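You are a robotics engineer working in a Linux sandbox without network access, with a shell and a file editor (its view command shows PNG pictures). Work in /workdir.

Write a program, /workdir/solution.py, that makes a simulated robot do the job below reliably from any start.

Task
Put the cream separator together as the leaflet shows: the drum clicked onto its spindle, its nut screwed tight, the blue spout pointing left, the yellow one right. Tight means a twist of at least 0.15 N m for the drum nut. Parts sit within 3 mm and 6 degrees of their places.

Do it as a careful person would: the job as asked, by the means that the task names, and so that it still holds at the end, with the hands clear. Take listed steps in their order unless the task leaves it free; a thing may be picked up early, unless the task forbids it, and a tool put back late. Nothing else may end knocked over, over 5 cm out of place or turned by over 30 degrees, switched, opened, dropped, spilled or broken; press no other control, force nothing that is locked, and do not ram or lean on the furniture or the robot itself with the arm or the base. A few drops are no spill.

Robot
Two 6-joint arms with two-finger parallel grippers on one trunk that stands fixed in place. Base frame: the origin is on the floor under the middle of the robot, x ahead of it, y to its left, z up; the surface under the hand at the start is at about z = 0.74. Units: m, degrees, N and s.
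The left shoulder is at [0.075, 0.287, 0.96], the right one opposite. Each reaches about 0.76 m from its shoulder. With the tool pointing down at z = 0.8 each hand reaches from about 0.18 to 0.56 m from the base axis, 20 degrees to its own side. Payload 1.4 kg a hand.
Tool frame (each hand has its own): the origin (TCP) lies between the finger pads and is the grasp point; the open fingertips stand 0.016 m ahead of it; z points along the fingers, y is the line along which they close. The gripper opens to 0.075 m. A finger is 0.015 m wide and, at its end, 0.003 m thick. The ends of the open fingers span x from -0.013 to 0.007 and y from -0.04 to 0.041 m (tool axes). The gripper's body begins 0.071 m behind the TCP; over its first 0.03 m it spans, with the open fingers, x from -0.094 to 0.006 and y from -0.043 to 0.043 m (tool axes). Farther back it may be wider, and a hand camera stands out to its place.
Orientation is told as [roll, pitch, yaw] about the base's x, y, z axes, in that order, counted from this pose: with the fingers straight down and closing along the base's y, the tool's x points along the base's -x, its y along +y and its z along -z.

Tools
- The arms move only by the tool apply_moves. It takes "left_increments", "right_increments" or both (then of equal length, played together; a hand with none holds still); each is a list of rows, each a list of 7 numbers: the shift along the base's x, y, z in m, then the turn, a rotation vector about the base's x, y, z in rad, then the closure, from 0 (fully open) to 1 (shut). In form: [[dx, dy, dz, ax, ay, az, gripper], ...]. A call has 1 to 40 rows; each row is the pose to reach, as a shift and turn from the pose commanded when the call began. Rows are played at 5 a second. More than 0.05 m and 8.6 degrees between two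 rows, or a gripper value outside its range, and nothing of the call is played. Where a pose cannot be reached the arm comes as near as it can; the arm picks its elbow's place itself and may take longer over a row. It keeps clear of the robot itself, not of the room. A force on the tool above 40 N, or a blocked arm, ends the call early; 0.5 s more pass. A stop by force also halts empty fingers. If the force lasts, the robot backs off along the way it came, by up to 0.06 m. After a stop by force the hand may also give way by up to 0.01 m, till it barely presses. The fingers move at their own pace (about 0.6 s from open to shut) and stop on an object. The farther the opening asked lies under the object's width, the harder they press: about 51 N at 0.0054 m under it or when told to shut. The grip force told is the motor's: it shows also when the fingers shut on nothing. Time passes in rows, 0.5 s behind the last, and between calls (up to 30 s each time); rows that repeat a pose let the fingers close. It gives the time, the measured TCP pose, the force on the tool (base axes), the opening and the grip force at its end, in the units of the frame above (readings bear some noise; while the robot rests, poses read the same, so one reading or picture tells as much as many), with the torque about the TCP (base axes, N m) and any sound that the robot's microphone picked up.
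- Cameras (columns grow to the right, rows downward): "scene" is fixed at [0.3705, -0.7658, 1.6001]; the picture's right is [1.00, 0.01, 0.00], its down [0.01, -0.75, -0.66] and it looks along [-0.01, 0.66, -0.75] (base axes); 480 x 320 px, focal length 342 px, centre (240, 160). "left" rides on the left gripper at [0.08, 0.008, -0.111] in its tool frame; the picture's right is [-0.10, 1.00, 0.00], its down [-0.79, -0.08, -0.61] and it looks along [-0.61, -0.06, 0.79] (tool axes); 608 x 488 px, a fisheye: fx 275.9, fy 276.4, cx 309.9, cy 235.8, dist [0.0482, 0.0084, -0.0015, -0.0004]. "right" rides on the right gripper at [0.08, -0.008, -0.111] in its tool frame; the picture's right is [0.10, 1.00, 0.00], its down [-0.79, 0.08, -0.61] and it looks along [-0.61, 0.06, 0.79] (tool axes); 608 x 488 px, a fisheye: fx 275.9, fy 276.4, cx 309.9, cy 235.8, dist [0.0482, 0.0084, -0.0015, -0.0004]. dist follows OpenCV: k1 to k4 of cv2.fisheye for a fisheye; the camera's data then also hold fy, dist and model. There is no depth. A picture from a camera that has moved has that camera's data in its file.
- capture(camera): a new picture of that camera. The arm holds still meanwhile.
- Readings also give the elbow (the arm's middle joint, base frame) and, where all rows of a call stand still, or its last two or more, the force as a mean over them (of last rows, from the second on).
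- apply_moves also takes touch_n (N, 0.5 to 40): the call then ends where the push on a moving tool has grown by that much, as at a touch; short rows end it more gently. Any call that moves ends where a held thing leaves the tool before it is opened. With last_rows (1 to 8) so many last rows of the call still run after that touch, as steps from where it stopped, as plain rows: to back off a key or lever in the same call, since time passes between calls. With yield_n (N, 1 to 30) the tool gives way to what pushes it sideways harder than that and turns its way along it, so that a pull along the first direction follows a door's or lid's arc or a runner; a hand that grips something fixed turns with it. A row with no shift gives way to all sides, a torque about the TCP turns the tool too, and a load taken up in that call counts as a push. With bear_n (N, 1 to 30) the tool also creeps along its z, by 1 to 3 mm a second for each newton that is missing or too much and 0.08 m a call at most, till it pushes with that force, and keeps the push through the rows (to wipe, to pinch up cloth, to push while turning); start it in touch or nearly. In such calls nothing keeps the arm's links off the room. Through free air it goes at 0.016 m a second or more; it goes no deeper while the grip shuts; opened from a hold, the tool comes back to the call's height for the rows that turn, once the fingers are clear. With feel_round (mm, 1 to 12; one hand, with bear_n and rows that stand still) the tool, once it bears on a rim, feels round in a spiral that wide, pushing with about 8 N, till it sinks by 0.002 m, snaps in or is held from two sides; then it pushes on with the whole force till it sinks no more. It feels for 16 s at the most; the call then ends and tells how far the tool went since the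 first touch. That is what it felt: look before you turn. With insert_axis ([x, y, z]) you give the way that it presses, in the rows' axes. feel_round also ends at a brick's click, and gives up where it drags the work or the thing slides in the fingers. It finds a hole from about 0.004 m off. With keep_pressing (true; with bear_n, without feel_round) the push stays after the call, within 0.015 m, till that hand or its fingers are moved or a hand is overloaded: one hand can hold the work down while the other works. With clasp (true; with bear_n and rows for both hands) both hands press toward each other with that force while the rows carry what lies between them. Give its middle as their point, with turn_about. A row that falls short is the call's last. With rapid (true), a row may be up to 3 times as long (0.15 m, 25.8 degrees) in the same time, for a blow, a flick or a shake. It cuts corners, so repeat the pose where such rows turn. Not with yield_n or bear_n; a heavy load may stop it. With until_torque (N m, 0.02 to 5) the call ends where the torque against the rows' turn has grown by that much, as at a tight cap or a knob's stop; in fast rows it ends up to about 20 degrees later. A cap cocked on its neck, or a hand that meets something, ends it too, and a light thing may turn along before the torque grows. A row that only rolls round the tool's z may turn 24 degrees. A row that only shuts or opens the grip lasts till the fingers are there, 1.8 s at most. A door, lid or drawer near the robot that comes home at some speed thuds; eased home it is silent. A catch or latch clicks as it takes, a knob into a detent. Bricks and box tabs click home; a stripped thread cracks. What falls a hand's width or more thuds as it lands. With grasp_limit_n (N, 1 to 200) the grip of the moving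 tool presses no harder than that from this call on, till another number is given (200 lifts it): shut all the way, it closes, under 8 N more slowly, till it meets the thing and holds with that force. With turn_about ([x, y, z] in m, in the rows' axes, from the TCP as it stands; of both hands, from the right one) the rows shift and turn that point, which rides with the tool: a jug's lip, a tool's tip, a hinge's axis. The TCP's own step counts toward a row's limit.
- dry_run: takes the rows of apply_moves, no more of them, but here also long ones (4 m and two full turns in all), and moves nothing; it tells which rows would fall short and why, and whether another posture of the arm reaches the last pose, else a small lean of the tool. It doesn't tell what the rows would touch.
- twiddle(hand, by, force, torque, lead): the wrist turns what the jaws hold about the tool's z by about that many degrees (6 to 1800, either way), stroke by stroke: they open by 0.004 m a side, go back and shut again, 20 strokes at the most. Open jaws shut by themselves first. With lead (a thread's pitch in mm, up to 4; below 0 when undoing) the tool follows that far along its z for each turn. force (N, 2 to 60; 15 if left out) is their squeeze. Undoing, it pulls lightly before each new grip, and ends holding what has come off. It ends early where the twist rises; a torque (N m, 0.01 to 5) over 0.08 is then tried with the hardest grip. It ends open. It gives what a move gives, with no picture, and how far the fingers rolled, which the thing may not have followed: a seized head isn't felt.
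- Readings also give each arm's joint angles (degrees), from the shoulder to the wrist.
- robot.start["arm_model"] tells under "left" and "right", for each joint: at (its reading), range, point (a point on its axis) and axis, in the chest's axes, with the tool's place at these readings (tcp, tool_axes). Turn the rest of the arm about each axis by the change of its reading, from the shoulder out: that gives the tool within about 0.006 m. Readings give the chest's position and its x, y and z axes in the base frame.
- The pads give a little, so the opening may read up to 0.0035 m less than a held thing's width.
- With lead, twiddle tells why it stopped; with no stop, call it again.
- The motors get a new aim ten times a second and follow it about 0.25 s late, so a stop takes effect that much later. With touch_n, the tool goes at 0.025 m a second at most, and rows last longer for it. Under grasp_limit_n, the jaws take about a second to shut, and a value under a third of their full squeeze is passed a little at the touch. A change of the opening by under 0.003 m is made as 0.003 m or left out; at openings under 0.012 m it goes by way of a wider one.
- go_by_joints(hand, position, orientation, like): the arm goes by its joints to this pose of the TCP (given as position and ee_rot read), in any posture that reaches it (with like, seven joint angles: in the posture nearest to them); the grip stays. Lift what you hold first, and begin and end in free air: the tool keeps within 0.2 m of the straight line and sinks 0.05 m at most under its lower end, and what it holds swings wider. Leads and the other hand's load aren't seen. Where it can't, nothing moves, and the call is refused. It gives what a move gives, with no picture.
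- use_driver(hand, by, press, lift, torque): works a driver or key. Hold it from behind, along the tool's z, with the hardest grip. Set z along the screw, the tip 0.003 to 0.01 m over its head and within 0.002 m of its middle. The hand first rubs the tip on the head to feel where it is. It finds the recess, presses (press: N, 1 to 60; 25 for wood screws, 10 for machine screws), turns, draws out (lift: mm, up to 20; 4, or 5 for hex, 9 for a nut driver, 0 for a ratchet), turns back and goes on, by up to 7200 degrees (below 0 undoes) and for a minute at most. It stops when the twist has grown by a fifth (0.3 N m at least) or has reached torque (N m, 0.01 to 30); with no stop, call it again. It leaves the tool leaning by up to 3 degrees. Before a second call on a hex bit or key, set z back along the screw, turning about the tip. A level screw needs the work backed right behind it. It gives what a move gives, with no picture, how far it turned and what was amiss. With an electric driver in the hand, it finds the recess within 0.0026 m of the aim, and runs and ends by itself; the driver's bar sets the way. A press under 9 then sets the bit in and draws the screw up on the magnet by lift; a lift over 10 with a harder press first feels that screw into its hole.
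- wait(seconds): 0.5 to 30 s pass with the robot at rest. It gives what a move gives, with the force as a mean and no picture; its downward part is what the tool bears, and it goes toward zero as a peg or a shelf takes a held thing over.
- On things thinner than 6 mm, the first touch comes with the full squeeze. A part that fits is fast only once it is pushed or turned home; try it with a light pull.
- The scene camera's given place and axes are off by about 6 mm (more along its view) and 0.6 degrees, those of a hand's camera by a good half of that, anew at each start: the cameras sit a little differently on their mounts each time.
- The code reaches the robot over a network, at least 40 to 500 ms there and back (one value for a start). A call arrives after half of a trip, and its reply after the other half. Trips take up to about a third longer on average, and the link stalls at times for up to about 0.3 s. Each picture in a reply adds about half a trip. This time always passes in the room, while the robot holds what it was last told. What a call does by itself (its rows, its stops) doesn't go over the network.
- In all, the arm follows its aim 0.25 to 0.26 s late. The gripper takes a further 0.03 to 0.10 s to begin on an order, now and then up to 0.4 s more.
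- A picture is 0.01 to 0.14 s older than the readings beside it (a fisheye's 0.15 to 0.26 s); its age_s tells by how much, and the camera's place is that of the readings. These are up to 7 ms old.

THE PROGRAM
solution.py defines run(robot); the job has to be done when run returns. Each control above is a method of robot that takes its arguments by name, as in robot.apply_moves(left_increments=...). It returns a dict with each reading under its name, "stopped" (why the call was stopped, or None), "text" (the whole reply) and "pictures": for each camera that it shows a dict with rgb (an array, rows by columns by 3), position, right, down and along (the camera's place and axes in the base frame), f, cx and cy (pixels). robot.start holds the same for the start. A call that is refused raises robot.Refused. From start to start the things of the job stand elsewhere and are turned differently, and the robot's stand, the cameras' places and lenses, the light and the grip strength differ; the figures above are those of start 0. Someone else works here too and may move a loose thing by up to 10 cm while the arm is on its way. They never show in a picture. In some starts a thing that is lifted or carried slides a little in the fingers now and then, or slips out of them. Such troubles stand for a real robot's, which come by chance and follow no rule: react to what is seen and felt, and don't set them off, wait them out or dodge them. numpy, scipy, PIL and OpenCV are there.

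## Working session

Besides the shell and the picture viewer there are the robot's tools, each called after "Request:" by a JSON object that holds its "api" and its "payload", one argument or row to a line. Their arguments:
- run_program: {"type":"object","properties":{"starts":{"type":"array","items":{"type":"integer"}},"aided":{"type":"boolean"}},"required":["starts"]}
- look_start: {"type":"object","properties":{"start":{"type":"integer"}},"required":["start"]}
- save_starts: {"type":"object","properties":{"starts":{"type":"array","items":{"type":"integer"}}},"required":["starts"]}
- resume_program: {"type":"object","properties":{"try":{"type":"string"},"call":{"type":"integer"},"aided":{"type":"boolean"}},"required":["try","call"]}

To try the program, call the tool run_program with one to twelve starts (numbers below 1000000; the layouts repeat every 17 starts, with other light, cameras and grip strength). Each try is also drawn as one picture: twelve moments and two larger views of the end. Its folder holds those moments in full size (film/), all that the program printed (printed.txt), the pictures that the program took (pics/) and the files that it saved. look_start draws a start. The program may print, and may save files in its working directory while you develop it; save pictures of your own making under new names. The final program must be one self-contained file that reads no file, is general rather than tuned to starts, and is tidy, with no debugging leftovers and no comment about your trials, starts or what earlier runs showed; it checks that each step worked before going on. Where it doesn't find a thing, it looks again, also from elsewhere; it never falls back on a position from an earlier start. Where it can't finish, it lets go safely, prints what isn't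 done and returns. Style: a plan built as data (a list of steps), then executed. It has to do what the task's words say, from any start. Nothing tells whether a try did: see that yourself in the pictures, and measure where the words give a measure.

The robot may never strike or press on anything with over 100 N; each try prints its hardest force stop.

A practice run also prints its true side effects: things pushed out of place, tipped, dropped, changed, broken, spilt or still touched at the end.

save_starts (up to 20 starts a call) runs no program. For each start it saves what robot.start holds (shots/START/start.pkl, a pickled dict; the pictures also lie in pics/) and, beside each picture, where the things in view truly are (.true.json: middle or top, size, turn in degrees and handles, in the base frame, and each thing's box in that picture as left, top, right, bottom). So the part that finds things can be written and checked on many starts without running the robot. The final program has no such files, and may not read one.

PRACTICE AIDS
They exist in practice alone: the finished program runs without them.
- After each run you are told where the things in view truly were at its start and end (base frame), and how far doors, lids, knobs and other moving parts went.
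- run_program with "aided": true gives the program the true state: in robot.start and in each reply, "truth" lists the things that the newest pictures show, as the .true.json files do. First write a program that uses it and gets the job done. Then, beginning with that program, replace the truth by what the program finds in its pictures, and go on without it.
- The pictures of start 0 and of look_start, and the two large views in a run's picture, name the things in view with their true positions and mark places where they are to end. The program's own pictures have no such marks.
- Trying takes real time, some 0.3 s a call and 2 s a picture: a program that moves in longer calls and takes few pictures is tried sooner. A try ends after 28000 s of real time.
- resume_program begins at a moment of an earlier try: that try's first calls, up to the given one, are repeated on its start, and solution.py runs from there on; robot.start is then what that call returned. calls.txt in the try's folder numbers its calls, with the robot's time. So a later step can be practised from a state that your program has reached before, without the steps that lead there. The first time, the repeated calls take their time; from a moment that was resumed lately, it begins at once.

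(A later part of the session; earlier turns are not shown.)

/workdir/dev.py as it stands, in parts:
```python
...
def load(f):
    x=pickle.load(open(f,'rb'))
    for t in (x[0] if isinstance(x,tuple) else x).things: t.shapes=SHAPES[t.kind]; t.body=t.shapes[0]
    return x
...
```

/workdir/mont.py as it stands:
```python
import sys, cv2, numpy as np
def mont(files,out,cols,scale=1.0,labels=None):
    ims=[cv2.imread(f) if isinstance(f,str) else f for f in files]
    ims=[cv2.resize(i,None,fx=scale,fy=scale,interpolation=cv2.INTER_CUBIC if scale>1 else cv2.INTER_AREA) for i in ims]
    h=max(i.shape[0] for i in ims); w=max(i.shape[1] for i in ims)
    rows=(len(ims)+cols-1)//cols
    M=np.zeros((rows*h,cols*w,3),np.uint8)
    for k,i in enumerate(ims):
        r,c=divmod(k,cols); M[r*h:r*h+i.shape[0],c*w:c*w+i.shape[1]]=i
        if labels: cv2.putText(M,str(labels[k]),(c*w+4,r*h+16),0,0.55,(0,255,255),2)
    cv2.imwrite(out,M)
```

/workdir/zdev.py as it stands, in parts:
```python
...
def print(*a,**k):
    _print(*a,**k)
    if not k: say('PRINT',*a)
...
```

View /workdir/runs/034_start6/film.png

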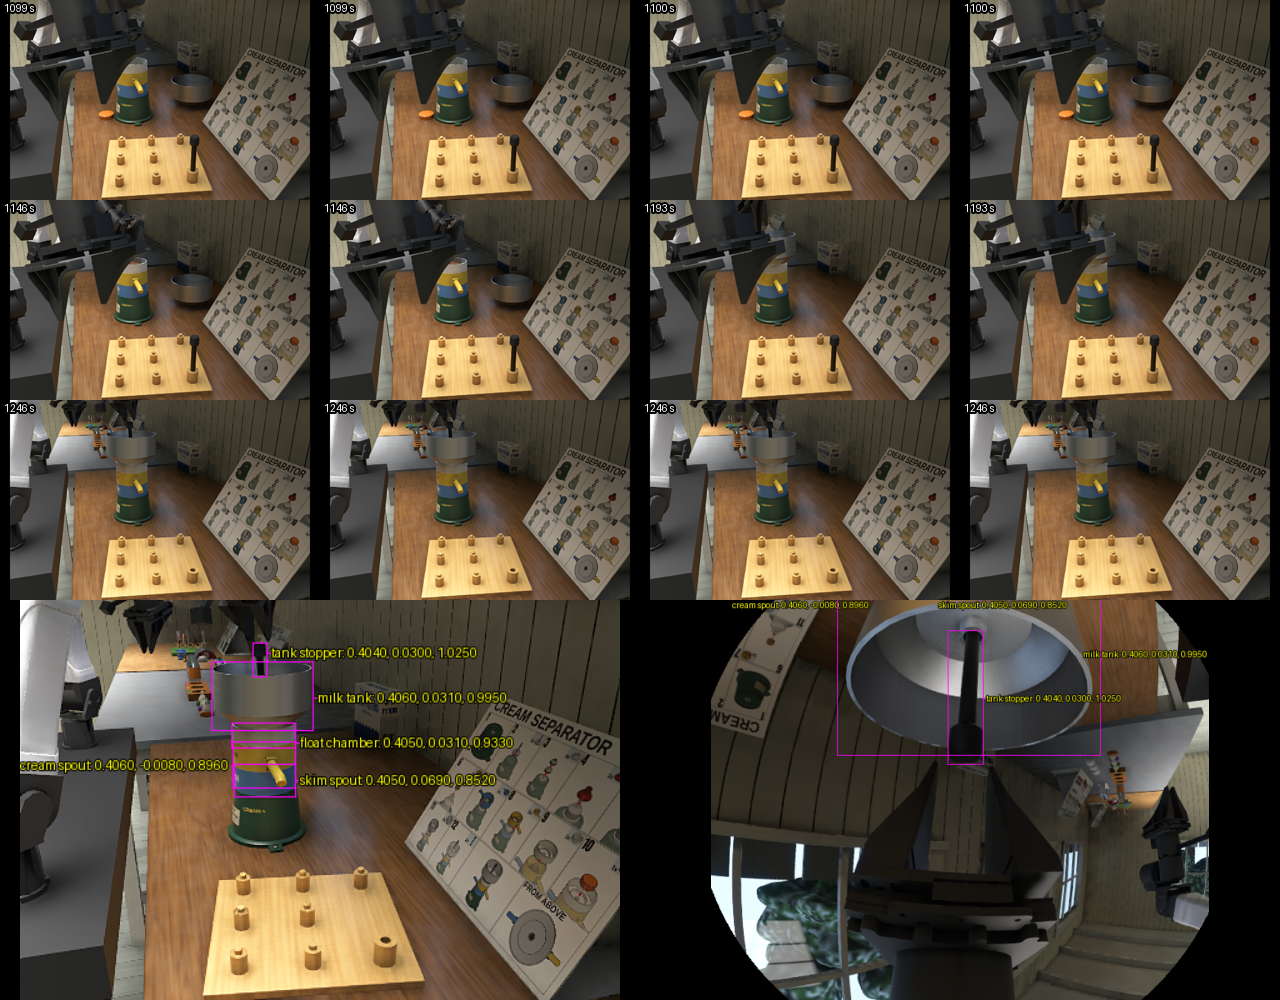

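```bash
cd /workdir; python3 sh2.py 034_start6 505 509 512 514 521 half=70 h=1.1; ls v | head -80
```

```text
a.png
b.png
l002.png
l005.png
l007.png
l009.png
l012.png
l014.png
l016.png
```

View /workdir/v/a.png

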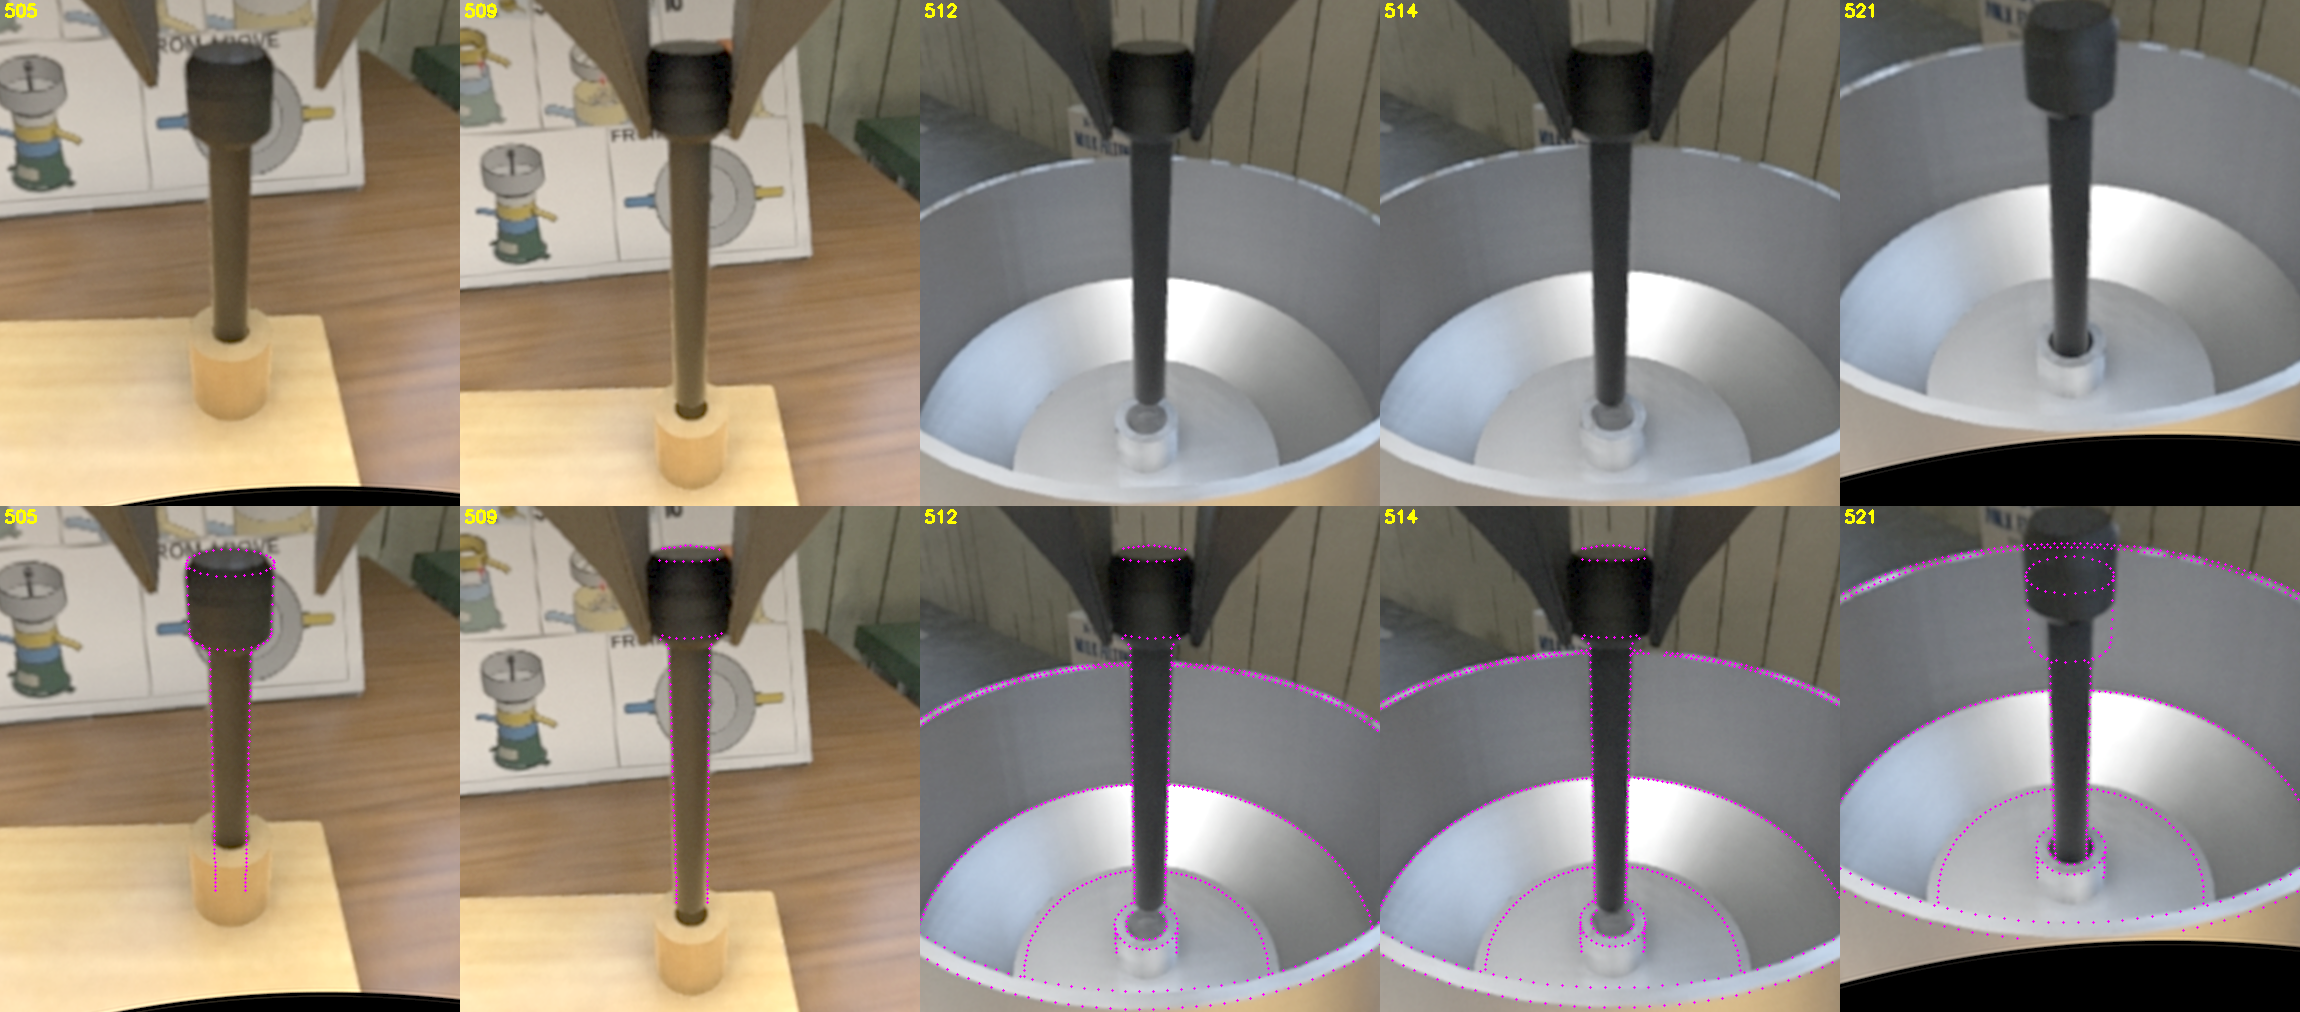

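```bash
cd /workdir; python3 - <<'EOF'
import cv2,pickle,numpy as np
from mont import mont
ims=[]
for n,box in ((505,None),(509,None),(503,None)):
    d=pickle.load(open(f'runs/034_start6/look{n:04}.pkl','rb')); im=cv2.rotate(cv2.imdecode(d['jpg'],1)[:370],cv2.ROTATE_180); ims.append(im)
a=cv2.imread('start0/pics/000_scene.png'); print(a.shape)
cv2.imwrite('v/a.png',np.vstack([np.hstack(ims),cv2.copyMakeBorder(cv2.resize(a,(960,640)),0,0,0,1824-960,0)]))
EOF
```

```text
(320, 480, 3)
```

View /workdir/v/a.png

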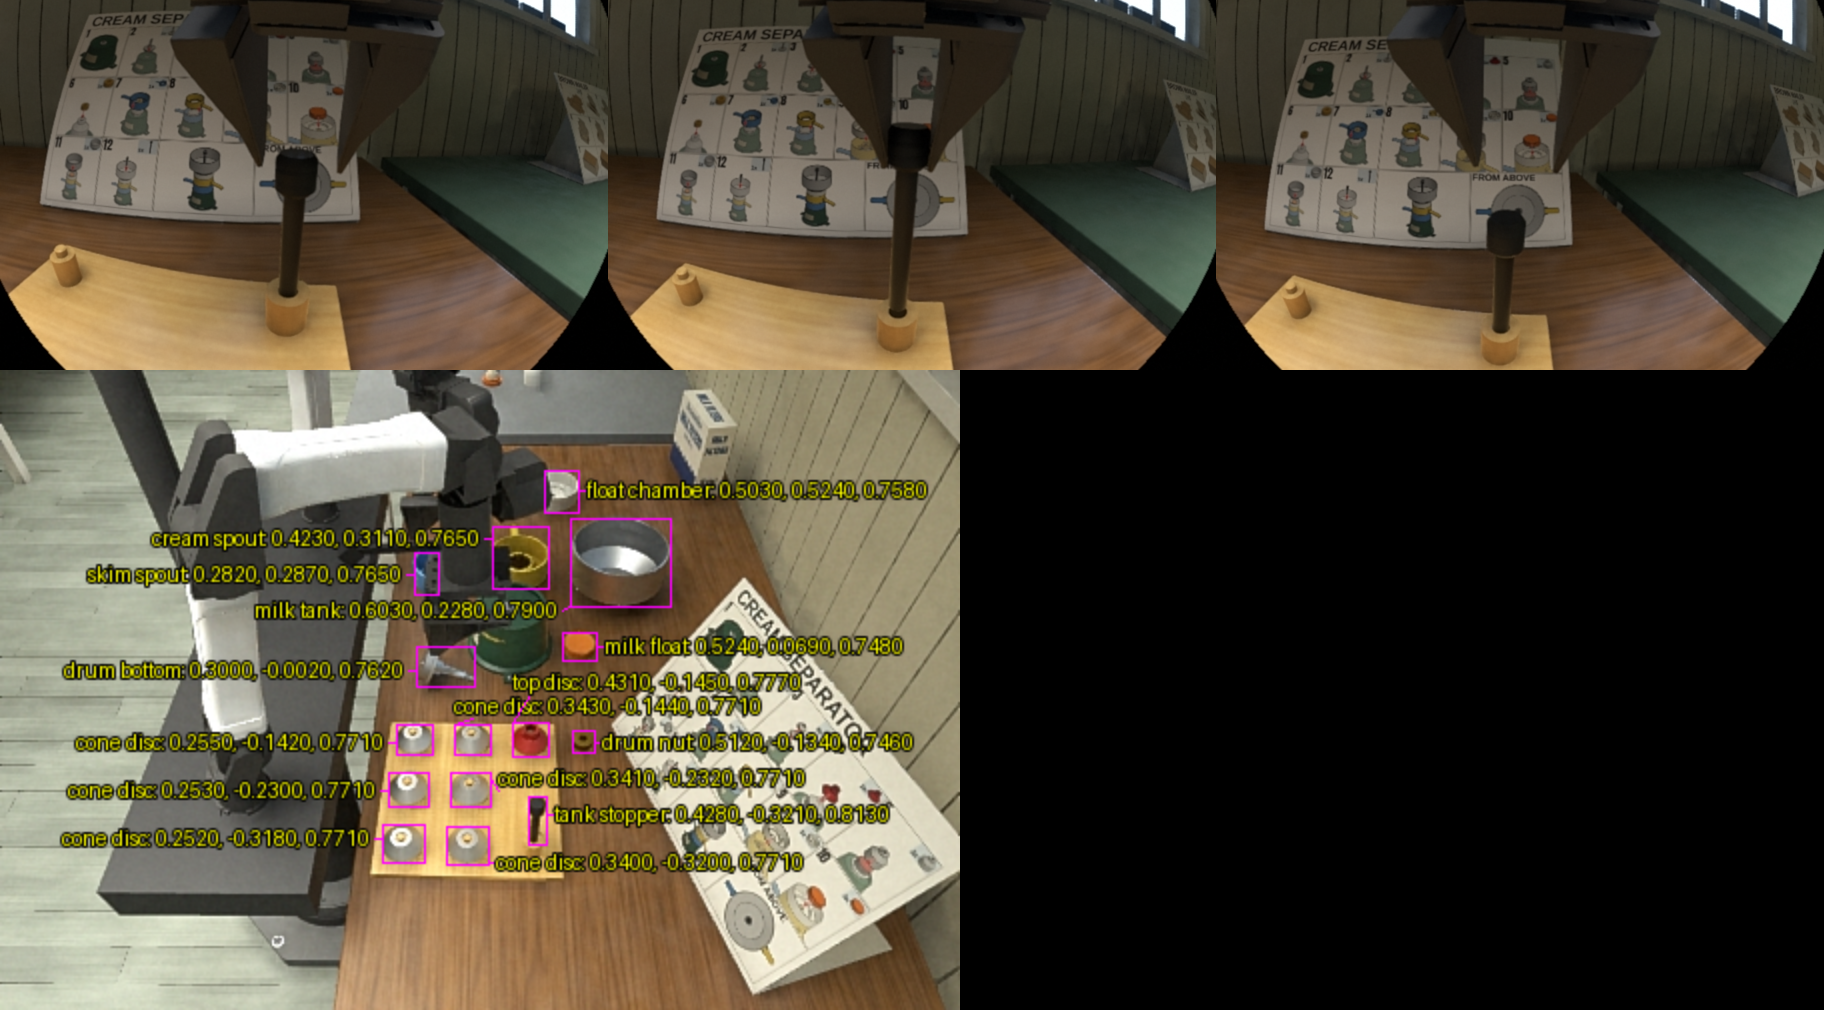

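```bash
cd /workdir && ls && wc -l src/* && cat mk.py && cat src/zdev.py 2>/dev/null || cat zdev.py
```

```text
arm.py
ba0.py
ba1.py
ba2.py
ba3.py
ba_a.pkl
ba_b.pkl
ba_c.pkl
ba_d.pkl
cal0.py
cal1.py
cal5.pkl
cams0.pkl
colours.pkl
dev.py
ev.py
exp1.py
exp2.py
exp3.py
exp4.py
exp5.py
fing.py
fitk.py
hdr.py
kin.py
lib.py
map0.pkl
map1.pkl
map2.pkl
map3.pkl
map4.pkl
map5.pkl
map6.pkl
map7.pkl
map8.pkl
mk.py
mont.py
o1.txt
o2.txt
pics
plot.py
runs
sh.py
sh2.py
shapes0.py
shots
solution.py
src
start0
sv0.pkl
sv1.pkl
sv2.pkl
sv3.pkl
sv4.pkl
sv5.pkl
sv6.pkl
sv7.pkl
sv8.pkl
t1.py
t10.py
t11.py
t12.py
t13.py
t14.py
t15.py
t16.py
t17.py
t18.py
t19.py
t2.py
t20.py
t3.py
t4.py
t5.py
t6.py
t7.py
t8.py
t9.py
tri.py
v
vis.py
x1.py
x2.py
x3.py
x4.py
x5.py
x6.py
zdev.py
zoom.py
   189 src/a_geometry.py
   197 src/b_shapes.py
   195 src/c_picture.py
   226 src/d_belief.py
   112 src/e_room.py
   171 src/f_finding.py
   220 src/g_rig.py
   298 src/h_planning.py
   442 src/i_job.py
  2050 total
import sys,glob
a=dict(x.split('=',1) for x in sys.argv[1:])
src=''.join(open(f).read() for f in sorted(glob.glob('/workdir/src/[a-y]_*.py')))
if 'final' not in a:
    src+=open('/workdir/zdev.py').read()+f"\nRESUME={a.get('resume')!r}\nMAXTRIES={a.get('tries','TRIES')}\nLAST={a.get('last','len(PLAN)')}\n"
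    if 'extra' in a: src+=open(a['extra']).read()
compile(src,'solution.py','exec'); open('/workdir/solution.py','w').write(src)


# ================= dev only
import pickle,os,json,time,sys
np.set_printoptions(suppress=True,linewidth=200,precision=1)
class Spy:
    def __init__(s,r,n=0): s.r=r; s.start=r.start; s.Refused=r.Refused; s.n=n; s.t=0
    def __getattr__(s,name):
        f=getattr(s.r,name)
        def g(**kw):
            r=f(**kw); s.n+=1; s.t=r.get('t',s.t)
            if name not in('capture','dry_run'):
                x=' | '.join(l for l in r['text'].split('\n') if not l.startswith(('t:','left_','right_','chest','left joints','right joints')))
                if x: say('NOTE',x[:400])
            if name=='dry_run' and 'short' in r['text']: say('DRY',r['text'][:300])
            return r
        return g
SPY=[None]; LOGF=open('trace.txt','w') if 'runs/' in os.getcwd() or 1 else None
def say(*a): print(f'[{SPY[0].n} {SPY[0].t:.0f}]',*a,file=LOGF,flush=True)
def rel(job,t):
    p=inverse(job.belief.one('base').pose)@job.belief.where(t); return f'{p[:3,3]*1000} tilt{p[:2,2]/DEG} yaw{heading(p[:,0])/DEG:.0f}'
def short(k): return k.split()[0][:4] if 'spout' in k or k.startswith('top') else k.split()[-1][:4]
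def wrap_method(cls,name,before=None,after=None):
    f=getattr(cls,name)
    def g(self,*a,**k):
        if before: before(self,*a,**k)
        r=f(self,*a,**k)
        if after: after(self,r,*a,**k)
        return r
    setattr(cls,name,g)
CUR={}
def after_pic(rig,p,hand): CUR['pic']=p
QS={}
wrap_method(Belief,'see',after=lambda B,q,p,t,*a: QS.__setitem__(t,q))
wrap_method(Job,'look',before=lambda *a: QS.clear())
_print=print
def print(*a,**k):
    _print(*a,**k)
    if not k: say('PRINT',*a)
def after_look(job,_,hand,*a):
    Q=QS
    p=CUR['pic']; B=job.belief; t=B.held(hand) or CUR.get('thing') or B.one('base')
    if t.pose is None: t=B.one('base')
    say('look',hand[0],' '.join(f'{short(k.kind)}{q:.2f}'.replace('0.','.') +'!'*k.missed for k,q in Q.items() if q is not None and (q<0.5 and not k.fitted or k is t or k.kind=='base')),'|',short(t.kind),rel(job,t))
    E=np.vstack([B.visible_edges(p,x,B.where(x))[0] for x in B.known()])
    pickle.dump(dict(jpg=cv2.imencode('.png',np.ascontiguousarray(p.rgb[...,::-1]))[1],focal=p.focal,centre=p.centre,bend=p.bend,pose=p.pose,edges=E.astype(np.float32),target=carry(B.where(t),t.middle),half=t.body.reach*1.3+0.025,things=[(x.kind,B.where(x),x.holder) for x in B.known()],tool=B.tool(hand),width=job.rig.width(hand),hand=hand),open(f'look{SPY[0].n:04}.pkl','wb'))
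def after_move(rig,r,hand,postures,pace,free=True):
    t=rig.belief.held(hand)
    if t and JOB and norm(rig.belief.where(t)[:2,3]-rig.belief.one('base').pose[:2,3])<0.03 or not free: say('  move',pace*1000,'err',(tool_at(hand,rig.joints(hand))-tool_at(hand,np.array(postures[-1])))[:3,3]*1000,rel(JOB[0],t) if t else '','F',np.array(rig.reply.get(hand+'_mean force',rig.reply[hand+'_contact_force'])))
def before_take(job,thing,g):
    if not g: return
    CUR['thing']=thing; T=thing.pose@g.pose
    say('TAKE',thing.kind,g.hand,f'cost{g.cost:.1f} w{g.grip.width} tilt{np.arctan2(g.pose[2,0],-g.pose[2,2])/-DEG:.0f} h{g.pose[2,3]*1000:.0f}',T[:3,3]*1000,joints_for(g.hand,T)/DEG,'STAGE' if g.stage is not None else '')
JOB=[]
wrap_method(Rig,'picture',after=after_pic); wrap_method(Job,'look',after=after_look); wrap_method(Rig,'move',after=after_move); wrap_method(Job,'take',before=before_take)
wrap_method(Rig,'set_opening',after=lambda rig,r,hand,o,force=200: say('  grip',f'{o*1000:.0f}->{rig.width(hand)*1000:.1f} {rig.reply[hand+"_grip_force"]}N') if o==0 else None)
def after_play(rig,r,hand,commands,**k):
    F=np.array(rig.reply[hand+'_contact_force'])
    if norm(F)>16: say('  FORCE',F)
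wrap_method(Rig,'play',after=after_play)
SERVO=open('servo.txt','w')
def before_learn(sv,q,d,trail):
    if JOB:
        rig=JOB[0].rig; hand=[h for h in SIDE if rig.servos[h] is sv][0]; t=rig.belief.held(hand)
        print(hand,(t.kind if t else 'none').replace(' ','_'),*np.round(np.r_[rig.joints(hand)/DEG,d,trail/DEG,sv.trail(q,d)/DEG],2),file=SERVO,flush=True)
wrap_method(Servo,'learn',before=before_learn)
wrap_method(Rig,'rub',after=lambda rig,r,hand,*a,**k: say('  RUB',rel(JOB[0],rig.belief.held(hand))))
wrap_method(Rig,'wind',after=lambda rig,r,hand,tools: say('  wind',f'{difference(tools[-1],tools[0])[5]/DEG:.0f} twist {r:.2f} T',rig.reply[hand+'_ft_torque'][2],rig.sounds))
def truth_now(job,kind):
    if 'truth' not in SPY[0].start: return
    T=SPY[0].capture(camera='scene')['truth']
    say('TRUTH',[(t['name'],t['centre'],t['yaw'],t['tilt'],t['foot_top_z']) for t in T if t['name']==kind and t['centre'][2]>0.8])
wrap_method(Job,'carry_out',after=lambda job,r,step: truth_now(job,step.kind))
wrap_method(Job,'search',before=lambda job,t,*a: say('SEARCH',t.kind),after=lambda job,r,t,*a: say('  found',t.pose is not None and rel(job,t)))
class Pk(pickle.Pickler):
    def persistent_id(s,o):
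        if isinstance(o,Spy): return 'robot'
        if isinstance(o,Turned): return ('shape',ALLSH().index(o))
    def reducer_override(s,o):
        if isinstance(o,type) and globals().get(o.__name__) is o and o.__module__==__name__: return (eval,(o.__name__,))
        return NotImplemented
def ALLSH(): return [x for v in SHAPES.values() for x in v]+[PEG,COLLAR,HOLDER,COLUMN,TRUNK]
class Un(pickle.Unpickler):
    def persistent_load(s,i): return SPY[0] if i=='robot' else ALLSH()[i[1]]
    def find_class(s,m,n):
        if n=='eval': return lambda x: globals()[x]
        return super().find_class(m,n)
def checkpoint(job,i):
    with open(f'state{i:02}.pkl','wb') as f: Pk(f).dump((job,i,SPY[0].n,SPY[0].t))
    say('CHECKPOINT',i,'call',SPY[0].n)
def fixup(job):
    if not hasattr(job,'shunned'):
        job.shunned={h:[] for h in SIDE}; job.hand='left'; job.belief.one('base').fitted=True
        for t in job.belief.things: t.missed=t.faint=False
def run(robot):
    global TRIES; TRIES=MAXTRIES
    SPY[0]=spy=Spy(robot)
    if RESUME: job,first,spy.n,spy.t=Un(open('/workdir/runs/'+RESUME,'rb')).load(); JOB.append(job); fixup(job)
    else:
        job=Job(spy); JOB.append(job); job.survey(); first=0
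        say('survey',job.belief.one('base').pose[:3,3]*1000,[t.kind for t in job.belief.things if t.pose is None])
    try:
        if 'before' in globals(): first=before(job)
        for i in range(first,LAST):
            checkpoint(job,i); job.carry_out(PLAN[i])
        checkpoint(job,LAST)
        if 'extra' in globals(): extra(job)
    except Trouble as e: print('TROUBLE',e)
```

```bash
cd /workdir && cat src/a_geometry.py src/b_shapes.py
```

```text
"""Assembles the cream separator.

The two hand cameras fit the outlines of the parts. One Kalman filter holds the places of the
parts together with the errors of the arms, so every picture also improves the arms' aim. The job
is a list of steps; each is planned against a collision model, carried out, and then checked.
"""
from copy import deepcopy
from dataclasses import dataclass
from functools import lru_cache
from itertools import chain

import cv2
import numpy as np
from scipy.spatial.transform import Rotation

MM = 0.001
DEG = np.pi / 180
X, Y, Z = np.eye(3)
TABLE = 0.74
SIDE = {"left": 1, "right": -1}
OTHER = {"left": "right", "right": "left"}
RANDOM = np.random.default_rng(0)


class Trouble(Exception):
    """A step could not be done as planned."""


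# ---------------------------------------------------------------- frames


def norm(v):
    return np.sqrt(np.sum(np.square(v), axis=-1))


def unit(v):
    return v / np.maximum(norm(v), 1e-12)[..., None]


def turn(vector):
    return cv2.Rodrigues(np.array(vector, float))[0]


def turn_vector(rotation):
    return Rotation.from_matrix(rotation).as_rotvec()


def turn_onto(a, b):
    """The least rotation that takes direction a to direction b."""
    axis = np.cross(a, b)
    if norm(axis) < 1e-9:
        return np.eye(3) if a @ b > 0 else turn(np.pi * unit(np.cross(a, X + Y / 3)))
    return turn(unit(axis) * np.arctan2(norm(axis), a @ b))


def angle_between(a, b):
    return np.arctan2(norm(np.cross(a, b)), a @ b)


def wrap(angle):
    return (angle + np.pi) % (2 * np.pi) - np.pi


def frame(position=(0, 0, 0), rotation=np.eye(3)):
    pose = np.eye(4)
    pose[:3, :3], pose[:3, 3] = rotation, position
    return pose


def inverse(pose):
    return frame(-pose[:3, 3] @ pose[:3, :3], pose[:3, :3].T)


def carry(pose, points):
    return points @ pose[:3, :3].T + pose[:3, 3]


def shifted(pose, shift):
    return frame(pose[:3, 3] + shift, pose[:3, :3])


def nudged(pose, twist, centre):
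    """The pose shifted by twist[:3] and turned about centre by twist[3:]."""
    rotation = turn(twist[3:])
    return frame(centre + twist[:3] + rotation @ (pose[:3, 3] - centre), rotation @ pose[:3, :3])


def difference(to, start):
    return np.r_[to[:3, 3] - start[:3, 3], turn_vector(to[:3, :3] @ start[:3, :3].T)]


def blend(start, to, share):
    return nudged(start, share * difference(to, start), start[:3, 3])


def twists(centre, axes=np.eye(3)):
    """Shifts along the axes and turns about them through centre, as twists at the origin."""
    return np.block([[axes, np.cross(centre, axes.T).T], [np.zeros((3, 3)), axes]])


def heading(vector):
    return np.arctan2(vector[1], vector[0])


# ---------------------------------------------------------------- the arms' geometry

DOWN = np.diag([-1.0, 1.0, -1.0])
JOINT_LOW = np.array([-140, -60, 25, -88, 2, -118]) * DEG
JOINT_HIGH = np.array([110, 118, 160, 88, 178, 118]) * DEG
WRIST_TO_TOOL = np.array([0.044, 0, 0.1663])
OPEN = 0.075


def shoulder(hand):
    return np.array([0.06, 0.3 * SIDE[hand], 0.96])


def pointing(yaw, pitch, roll=0.0):
    """The tool turned to yaw, its fingers leaning forward from straight down by pitch."""
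    return turn(yaw * Z) @ turn(-pitch * Y) @ turn(roll * X) @ DOWN


def about(axis, angles):
    """Rotations about a coordinate axis, one for each angle."""
    i, j = (axis + 1) % 3, (axis + 2) % 3
    rotation = np.zeros(np.shape(angles) + (3, 3))
    rotation[..., axis, axis] = 1
    rotation[..., i, i] = rotation[..., j, j] = np.cos(angles)
    rotation[..., j, i] = np.sin(angles)
    rotation[..., i, j] = -np.sin(angles)
    return rotation


def linkage(hand, joints):
    """Tool poses, points on the joint axes and the axes, for any array of postures."""
    s = SIDE[hand]
    links = [((0, 0, 0), 2, -s, 0), ((0.02, 0, 0), 1, 1, 0), ((0, 0, 0.264), 1, 1, 0),
             ((-0.06, 0, 0.245), 1, 1, 0), ((0, 0, 0.074), 0, -s, np.pi / 2), ((0, 0, 0), 2, -s, 0)]
    point, rotation, points, axes = shoulder(hand), about(2, 0 * joints[..., 0]), [], []
    for i, (offset, axis, sense, zero) in enumerate(links):
        point = point + rotation @ offset
        points.append(point)
        axes.append(sense * rotation[..., axis])
        rotation = rotation @ about(axis, sense * (joints[..., i] - zero))
    tool = np.zeros(joints.shape[:-1] + (4, 4))
    tool[..., :3, :3], tool[..., :3, 3], tool[..., 3, 3] = rotation, point + rotation @ WRIST_TO_TOOL, 1
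    return tool, np.stack(points, -2), np.stack(axes, -2)


def tool_at(hand, joints):
    return linkage(hand, joints)[0]


def joints_for(hand, tool):
    """The elbow-up posture for any array of tool poses; beyond reach the elbow is straight."""
    s, rotation = SIDE[hand], tool[..., :3, :3]
    wrist = tool[..., :3, 3] - rotation @ WRIST_TO_TOOL - shoulder(hand)
    yaw = np.arctan2(wrist[..., 1], wrist[..., 0])
    local = about(2, -yaw) @ rotation
    pitch = np.arctan2(local[..., 0, 2], local[..., 2, 2]) % (2 * np.pi)
    lean = -np.arcsin(np.clip(local[..., 1, 2], -1, 1))
    local = about(0, -lean) @ about(1, -pitch) @ local
    roll = np.arctan2(local[..., 1, 0], local[..., 0, 0])
    out = norm(wrist[..., :2]) - 0.02 - 0.074 * np.sin(pitch)
    up = wrist[..., 2] - 0.074 * np.cos(pitch)
    upper, lower = 0.264, np.hypot(0.245, 0.06)
    bend = np.arccos(np.clip((out**2 + up**2 - upper**2 - lower**2) / (2 * upper * lower), -1, 1))
    lift = np.arctan2(out, up) - np.arctan2(lower * np.sin(bend), upper + lower * np.cos(bend))
    elbow = bend + np.arctan2(0.06, 0.245)
    return np.stack([-s * yaw, lift, elbow, pitch - lift - elbow, np.pi / 2 - s * lean, -s * roll], -1)


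def point_slopes(hand, joints, point):
    """How a point that rides with the tool moves with each joint."""
    _, points, axes = linkage(hand, joints)
    return np.cross(axes, point - points).T


def joint_room(joints):
    return np.minimum(joints - JOINT_LOW, JOINT_HIGH - joints).min(-1)


def weight_torques(tool, points, axes):
    """The torque that the arm's own weight puts on each joint."""
    middles = [(points[1] + points[2]) / 2, (points[2] + points[3]) / 2, points[3], points[4],
               points[4] + 0.07 * tool[:3, 2]]
    masses = np.triu(np.tile([0, 1.2, 0.9, 0.4, 0.4, 0.6], (6, 1)))[:, 1:]
    levers = np.einsum("jm,jmk->jk", masses, np.array(middles)[None] - points[:, None])
    return np.sum(axes * np.cross(levers, -9.81 * Z), axis=1)


# ---------------------------------------------------------------- shapes

AROUND = 80 * MM


class Turned:
    """A body of revolution: a closed profile of (radius, height) in mm, counter-clockwise.

    Corners listed as dull make no dependable line in a picture.
    """

    def __init__(self, profile, dull=(), place=np.eye(4)):
        self.corners = np.array(profile, float) * MM
        self.dull, self.place = dull, place
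        self.sides = np.roll(self.corners, -1, 0) - self.corners
        self.lengths = norm(self.sides)
        self.normals = unit(self.sides[:, ::-1] * [1, -1])
        self.levels = np.sum(self.normals * self.corners, axis=1)
        self.radius, self.height = self.corners.max(0)
        self.reach = np.hypot(self.radius, self.height / 2)

    def hides(self, points, eye):
        """Which points the body hides from the eye, all in its own frame."""
        far = norm(eye - points)[:, None]
        ray = (eye - points) / far
        a, b = self.normals.T
        e, g = self.levels - b * points[:, 2:], -b * ray[:, 2:]
        pp, rr, pr = (np.sum(u[:, :2] * v[:, :2], axis=1, keepdims=True)
                      for u, v in ((points, points), (ray, ray), (points, ray)))
        square = a * a * rr - g * g
        square[np.abs(square) < 1e-12] = 1e-12
        under_root = e * e * rr - 2 * e * g * pr + g * g * pp - a * a * (pp * rr - pr * pr)
        root = np.abs(a) * np.sqrt(np.maximum(under_root, 0))
        hidden = np.zeros(len(points), bool)
        for sign in (1, -1):
            t = (e * g - a * a * pr + sign * root) / square
            r = np.sqrt(np.maximum(pp + 2 * t * pr + t * t * rr, 0)) - self.corners[:, 0]
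            z = points[:, 2:] + t * ray[:, 2:] - self.corners[:, 1]
            share = (r * self.sides[:, 0] + z * self.sides[:, 1]) / self.lengths**2
            hidden |= ((t > 0.8 * MM) & (t < far) & (share >= 0) & (share <= 1)
                       & (under_root >= 0) & (np.abs(a * r + b * z) < 1e-5)).any(1)
        return hidden

    def edges(self, eye, step):
        """Points and tangents of the rims and silhouettes that the eye sees."""
        points, tangents, toward = [], [], heading(eye)
        for i, (r, z) in enumerate(self.corners):
            if r > 0 and i not in self.dull:
                count = max(10, int(2 * np.pi * r / step))
                rings = about(2, toward + (np.arange(count) + 0.5) * 2 * np.pi / count)
                points.append(rings @ [r, 0, z])
                tangents.append(rings @ Y)
            outward, upward = self.normals[i]
            if outward > 0.05 and self.lengths[i] > 3 * MM:
                graze = (self.levels[i] - upward * eye[2]) / (outward * max(norm(eye[:2]), 1e-6))
                count = max(1, int(self.lengths[i] / step))
                line = self.corners[i] + (np.arange(count)[:, None] + 0.5) / count * self.sides[i]
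                for sign in (1, -1) if abs(graze) < 0.98 else ():
                    plane = np.array([about(2, toward + sign * np.arccos(graze))[:, 0], Z])
                    points.append(line @ plane)
                    tangents.append(np.tile(unit(self.sides[i]) @ plane, (count, 1)))
        points, tangents = np.vstack(points), np.vstack(tangents)
        seen = ~self.hides(points, eye)
        return points[seen], tangents[seen]

    @lru_cache(None)
    def gap_table(self):
        """Signed distance to the profile on a millimetre grid."""
        outline = ((self.corners + [0, AROUND]) / MM).astype(np.float32)
        outline[outline[:, 0] == 0, 0] = -20
        size = (int((self.radius + AROUND) / MM), int((self.height + 2 * AROUND) / MM))
        return -MM * np.array([[cv2.pointPolygonTest(outline, (float(r), float(z)), True)
                                for z in range(size[1])] for r in range(size[0])], np.float32)

    def gap(self, points):
        table = self.gap_table()
        r = np.minimum(norm(points[..., :2]) / MM + 0.5, len(table) - 1).astype(int)
        z = np.clip((points[..., 2] + AROUND) / MM + 0.5, 0, table.shape[1] - 1).astype(int)
        return table[r, z]

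    @lru_cache(None)
    def templates(self):
        """Edge points, their tangents and inner points, as seen from every tenth degree off the axis."""
        skin, views = self.skin(self.reach / 8), []
        for angle in np.arange(19) * 10 * DEG:
            sideways = turn(angle * Y)
            eye = self.height / 2 * Z + 0.33 * sideways[:, 2] + 1e-4 * X
            points, tangents = self.edges(eye, self.reach / 10)
            inner = skin[~self.hides(skin, eye)]
            behind = inner + 2 * (inner - eye)
            cover = sum(self.hides(behind + 7 * MM * side, eye).astype(int) for side in np.r_[sideways.T[:2], -sideways.T[:2]])
            inner = inner[cover == cover.max()]
            views.append([part[np.linspace(0, len(part) - 1, count).astype(int)]
                          for part, count in ((points, 48), (tangents, 48), (inner, 16))])
        return [np.array(part, np.float32) for part in zip(*views)]

    def rests(self):
        """Each way to lie on a flat top, as the axis's tilt and the origin's height."""
        both = np.vstack([self.corners, self.corners * [-1, 1]])
        hull = cv2.convexHull(both.astype(np.float32))[:, 0].astype(float)
        found = [(0.0, 0.0)]
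        for a, b in zip(hull, np.roll(hull, -1, 0)):
            down = unit(b - a)[::-1] * [1, -1]
            share = (np.array([0, 0.35 * self.height]) - a) @ (b - a) / ((b - a) @ (b - a))
            if down[0] > -1e-6 and down[1] > -0.99 and norm(b - a) > 10 * MM and 0 < share < 1:
                found.append((np.arccos(-down[1]), down @ a))
        return found

    @lru_cache(None)
    def skin(self, step):
        """Points that cover the surface."""
        rings = []
        for corner, side, length in zip(self.corners, self.sides, self.lengths):
            for share in np.arange(0, 1, min(1, step / length)):
                r, z = corner + share * side
                count = max(1, int(2 * np.pi * r / step))
                rings.append(about(2, np.arange(count) * 2 * np.pi / count) @ [r, 0, z])
        return np.vstack(rings)


def rod(radius, length, place=np.eye(4), dull=()):
    return Turned([(0, 0), (radius, 0), (radius, length), (0, length)], dull, place)


NOZZLE = rod(8.4, 70, frame([0.058, 0, 0.021], turn(95 * DEG * Y)), dull=(1, 2))
SCREWS = [rod(5, 2, frame([0, side * 0.084, 0.005]), dull=(1,)) for side in (1, -1)]
SHAPES = {
    "base": [Turned([(0, 0), (74, 0), (73.8, 6.5), (66, 10), (58, 92.8), (52, 92.8), (52, 85), (14, 85),
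                     (14, 89), (5.2, 89), (5.2, 97.6), (3.5, 99.3), (0, 99.3)], dull=(7, 9))] + SCREWS,
    "drum bottom": [Turned([(0, 12), (6.1, 12), (6.1, 0), (28, 0), (28, 11.5), (36, 11.5), (36, 16.3),
                            (11.3, 16.3), (11.3, 32.5), (6.6, 32.5), (6.6, 73.5), (4.7, 73.5), (4.7, 86),
                            (3.5, 88), (0, 88)], dull=(1, 4, 7, 9, 11))],
    "cone disc": [Turned([(27, 0), (28, 0), (28, 1.8), (14, 18.3), (7.4, 18.3), (7.4, 16), (13, 16)],
                         dull=(0, 5, 6))],
    "top disc": [Turned([(27, 0), (28, 0), (28, 1.8), (14, 18.3), (12, 18.3), (12, 30), (7.3, 30), (7.3, 16),
                         (13, 16)], dull=(0, 4, 7, 8))],
    "drum hood": [Turned([(31, 0), (33, 0), (33, 29.7), (17.2, 48), (17.2, 58), (7.1, 58), (7.1, 55), (14, 55),
                          (14, 47), (31, 27)], dull=(0, 6, 7, 8, 9))],
    "drum nut": [Turned([(5.4, 0), (15, 0), (15, 13), (5.4, 13)], dull=(0,))],
    "skim spout": [Turned([(38.3, 5.5), (48, 5.5), (48, 0), (50.5, 0), (50.5, 5.5), (55, 5.5), (55, 50),
                           (51.8, 50), (51.8, 8), (41.5, 8), (41.5, 22), (38.3, 22)],
                          dull=(1, 2, 3, 4, 8, 9)), NOZZLE],
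    "cream spout": [Turned([(23.7, 26), (42, 5.5), (48, 5.5), (48, 0), (50.5, 0), (50.5, 5.5), (55, 5.5), (55, 50),
                            (51.8, 50), (51.8, 8), (43, 8), (27.1, 26), (27.1, 28.8), (23.7, 28.8)],
                           dull=(0, 1, 2, 3, 4, 5, 9, 10, 11)), NOZZLE],
    "float chamber": [Turned([(7, 5.5), (48, 5.5), (48, 0), (50.5, 0), (50.5, 5.5), (55, 5.5), (55, 36), (52, 36),
                              (52, 8), (32.5, 8), (32.5, 15), (29.5, 15), (29.5, 8), (7, 8)],
                             dull=(0, 1, 2, 3, 4, 8, 9, 12))],
    "milk float": [Turned([(0, 0), (28, 0), (28, 14), (26, 16), (0, 16)])],
    "milk tank": [Turned([(0, 0), (50, 0), (50, 8), (85, 34.4), (85.2, 99.8), (81.7, 99.8), (81.6, 36.4), (48, 9),
                          (12, 9), (12, 25.7), (7.8, 25.7), (7.8, 5), (0, 5)], dull=(1, 2, 8, 11))],
    "tank stopper": [Turned([(0, 0), (5.5, 0), (5.5, 97), (10.6, 102), (10.6, 120), (0, 122)], dull=(1, 2))],
}
SPOUTS = ("skim spout", "cream spout")
HUE_OF = {"base": "green", "top disc": "red", "drum nut": "brass", "skim spout": "blue", "cream spout": "yellow",
          "milk float": "orange", "tank stopper": "black"}

# A finger's outline in the tool frame, y counted from its pad: tip, kink and shoulder of the
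# face that the camera sees, then the two ends of the far edge.
FINGER = np.array([[6.1, 2.8, 14.4], [6.3, 7.4, -12.4], [6.4, 25, -54.6], [-6.4, -0.2, 14.1], [-51.9, 2, -39]]) * MM
FINGER_WEDGES = [
    np.array([[6.3, 0, 15], [6.3, 2.8, 15], [-6.4, 0, 15], [-6.4, 2.8, 15],
              [6.3, 0, -12.4], [6.3, 7.4, -12.4], [-29, 0, -12.4], [-29, 7.4, -12.4]]) * MM,
    np.array([[6.3, 0, -12.4], [6.3, 7.4, -12.4], [-29, 0, -12.4], [-29, 7.4, -12.4],
              [6.4, 3, -55], [6.4, 25, -55], [-66, 3, -55], [-66, 25, -55]]) * MM,
    np.array([[6.4, 3, -55], [6.4, 25, -55], [-94, 3, -55], [-94, 25, -55],
              [6.4, 3, -71], [6.4, 25, -71], [-94, 3, -71], [-94, 25, -71]]) * MM,
]
PALM = np.array([[x, y, z] for z in (-62, -101) for x in (6.4, -94) for y in (-48, 48)]) * MM
MOUNT = {hand: frame([0.0805, 0.008 * s, -0.111], Rotation.from_matrix(
    [[-0.0976 * s, -0.78711, -0.60904], [0.99523, -0.07711 * s, -0.05983 * s], [0, -0.61197, 0.79088]]).as_matrix())
    for hand, s in SIDE.items()}


def both_fingers(points, width):
    return [points * [1, s, 1] + [0, s * width / 2, 0] for s in (-1, 1)]


def finger_edges(width):
    points, tangents = [], []
    for s, finger in zip((-1, 1), both_fingers(FINGER, width)):
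        for a, b, first, last, count in ((0, 1, 0.1, 0.85, 8), (1, 2, 0.12, 0.8, 14), (3, 4, 0.05, 0.7, 14)):
            points.append(finger[a] + np.linspace(first, last, count)[:, None] * (finger[b] - finger[a]))
            tangents.append(np.tile(unit(finger[b] - finger[a]), (count, 1)))
        points.append([finger[0] - s * 2.1 * MM * Y])
        tangents.append([Y])
    return np.vstack(points), np.vstack(tangents)


def solid(corners, counts):
    """Points on the faces of a block given by its eight corners."""
    u, v, w = np.meshgrid(*(np.linspace(0, 1, n) for n in counts), indexing="ij")
    outer = (u % 1 == 0) | (v % 1 == 0) | (w % 1 == 0)
    u, v, w = (np.stack([1 - t[outer], t[outer]], 1) for t in (u, v, w))
    return np.einsum("ni,nj,nk,ijkd->nd", u, v, w, corners.reshape(2, 2, 2, 3))
```

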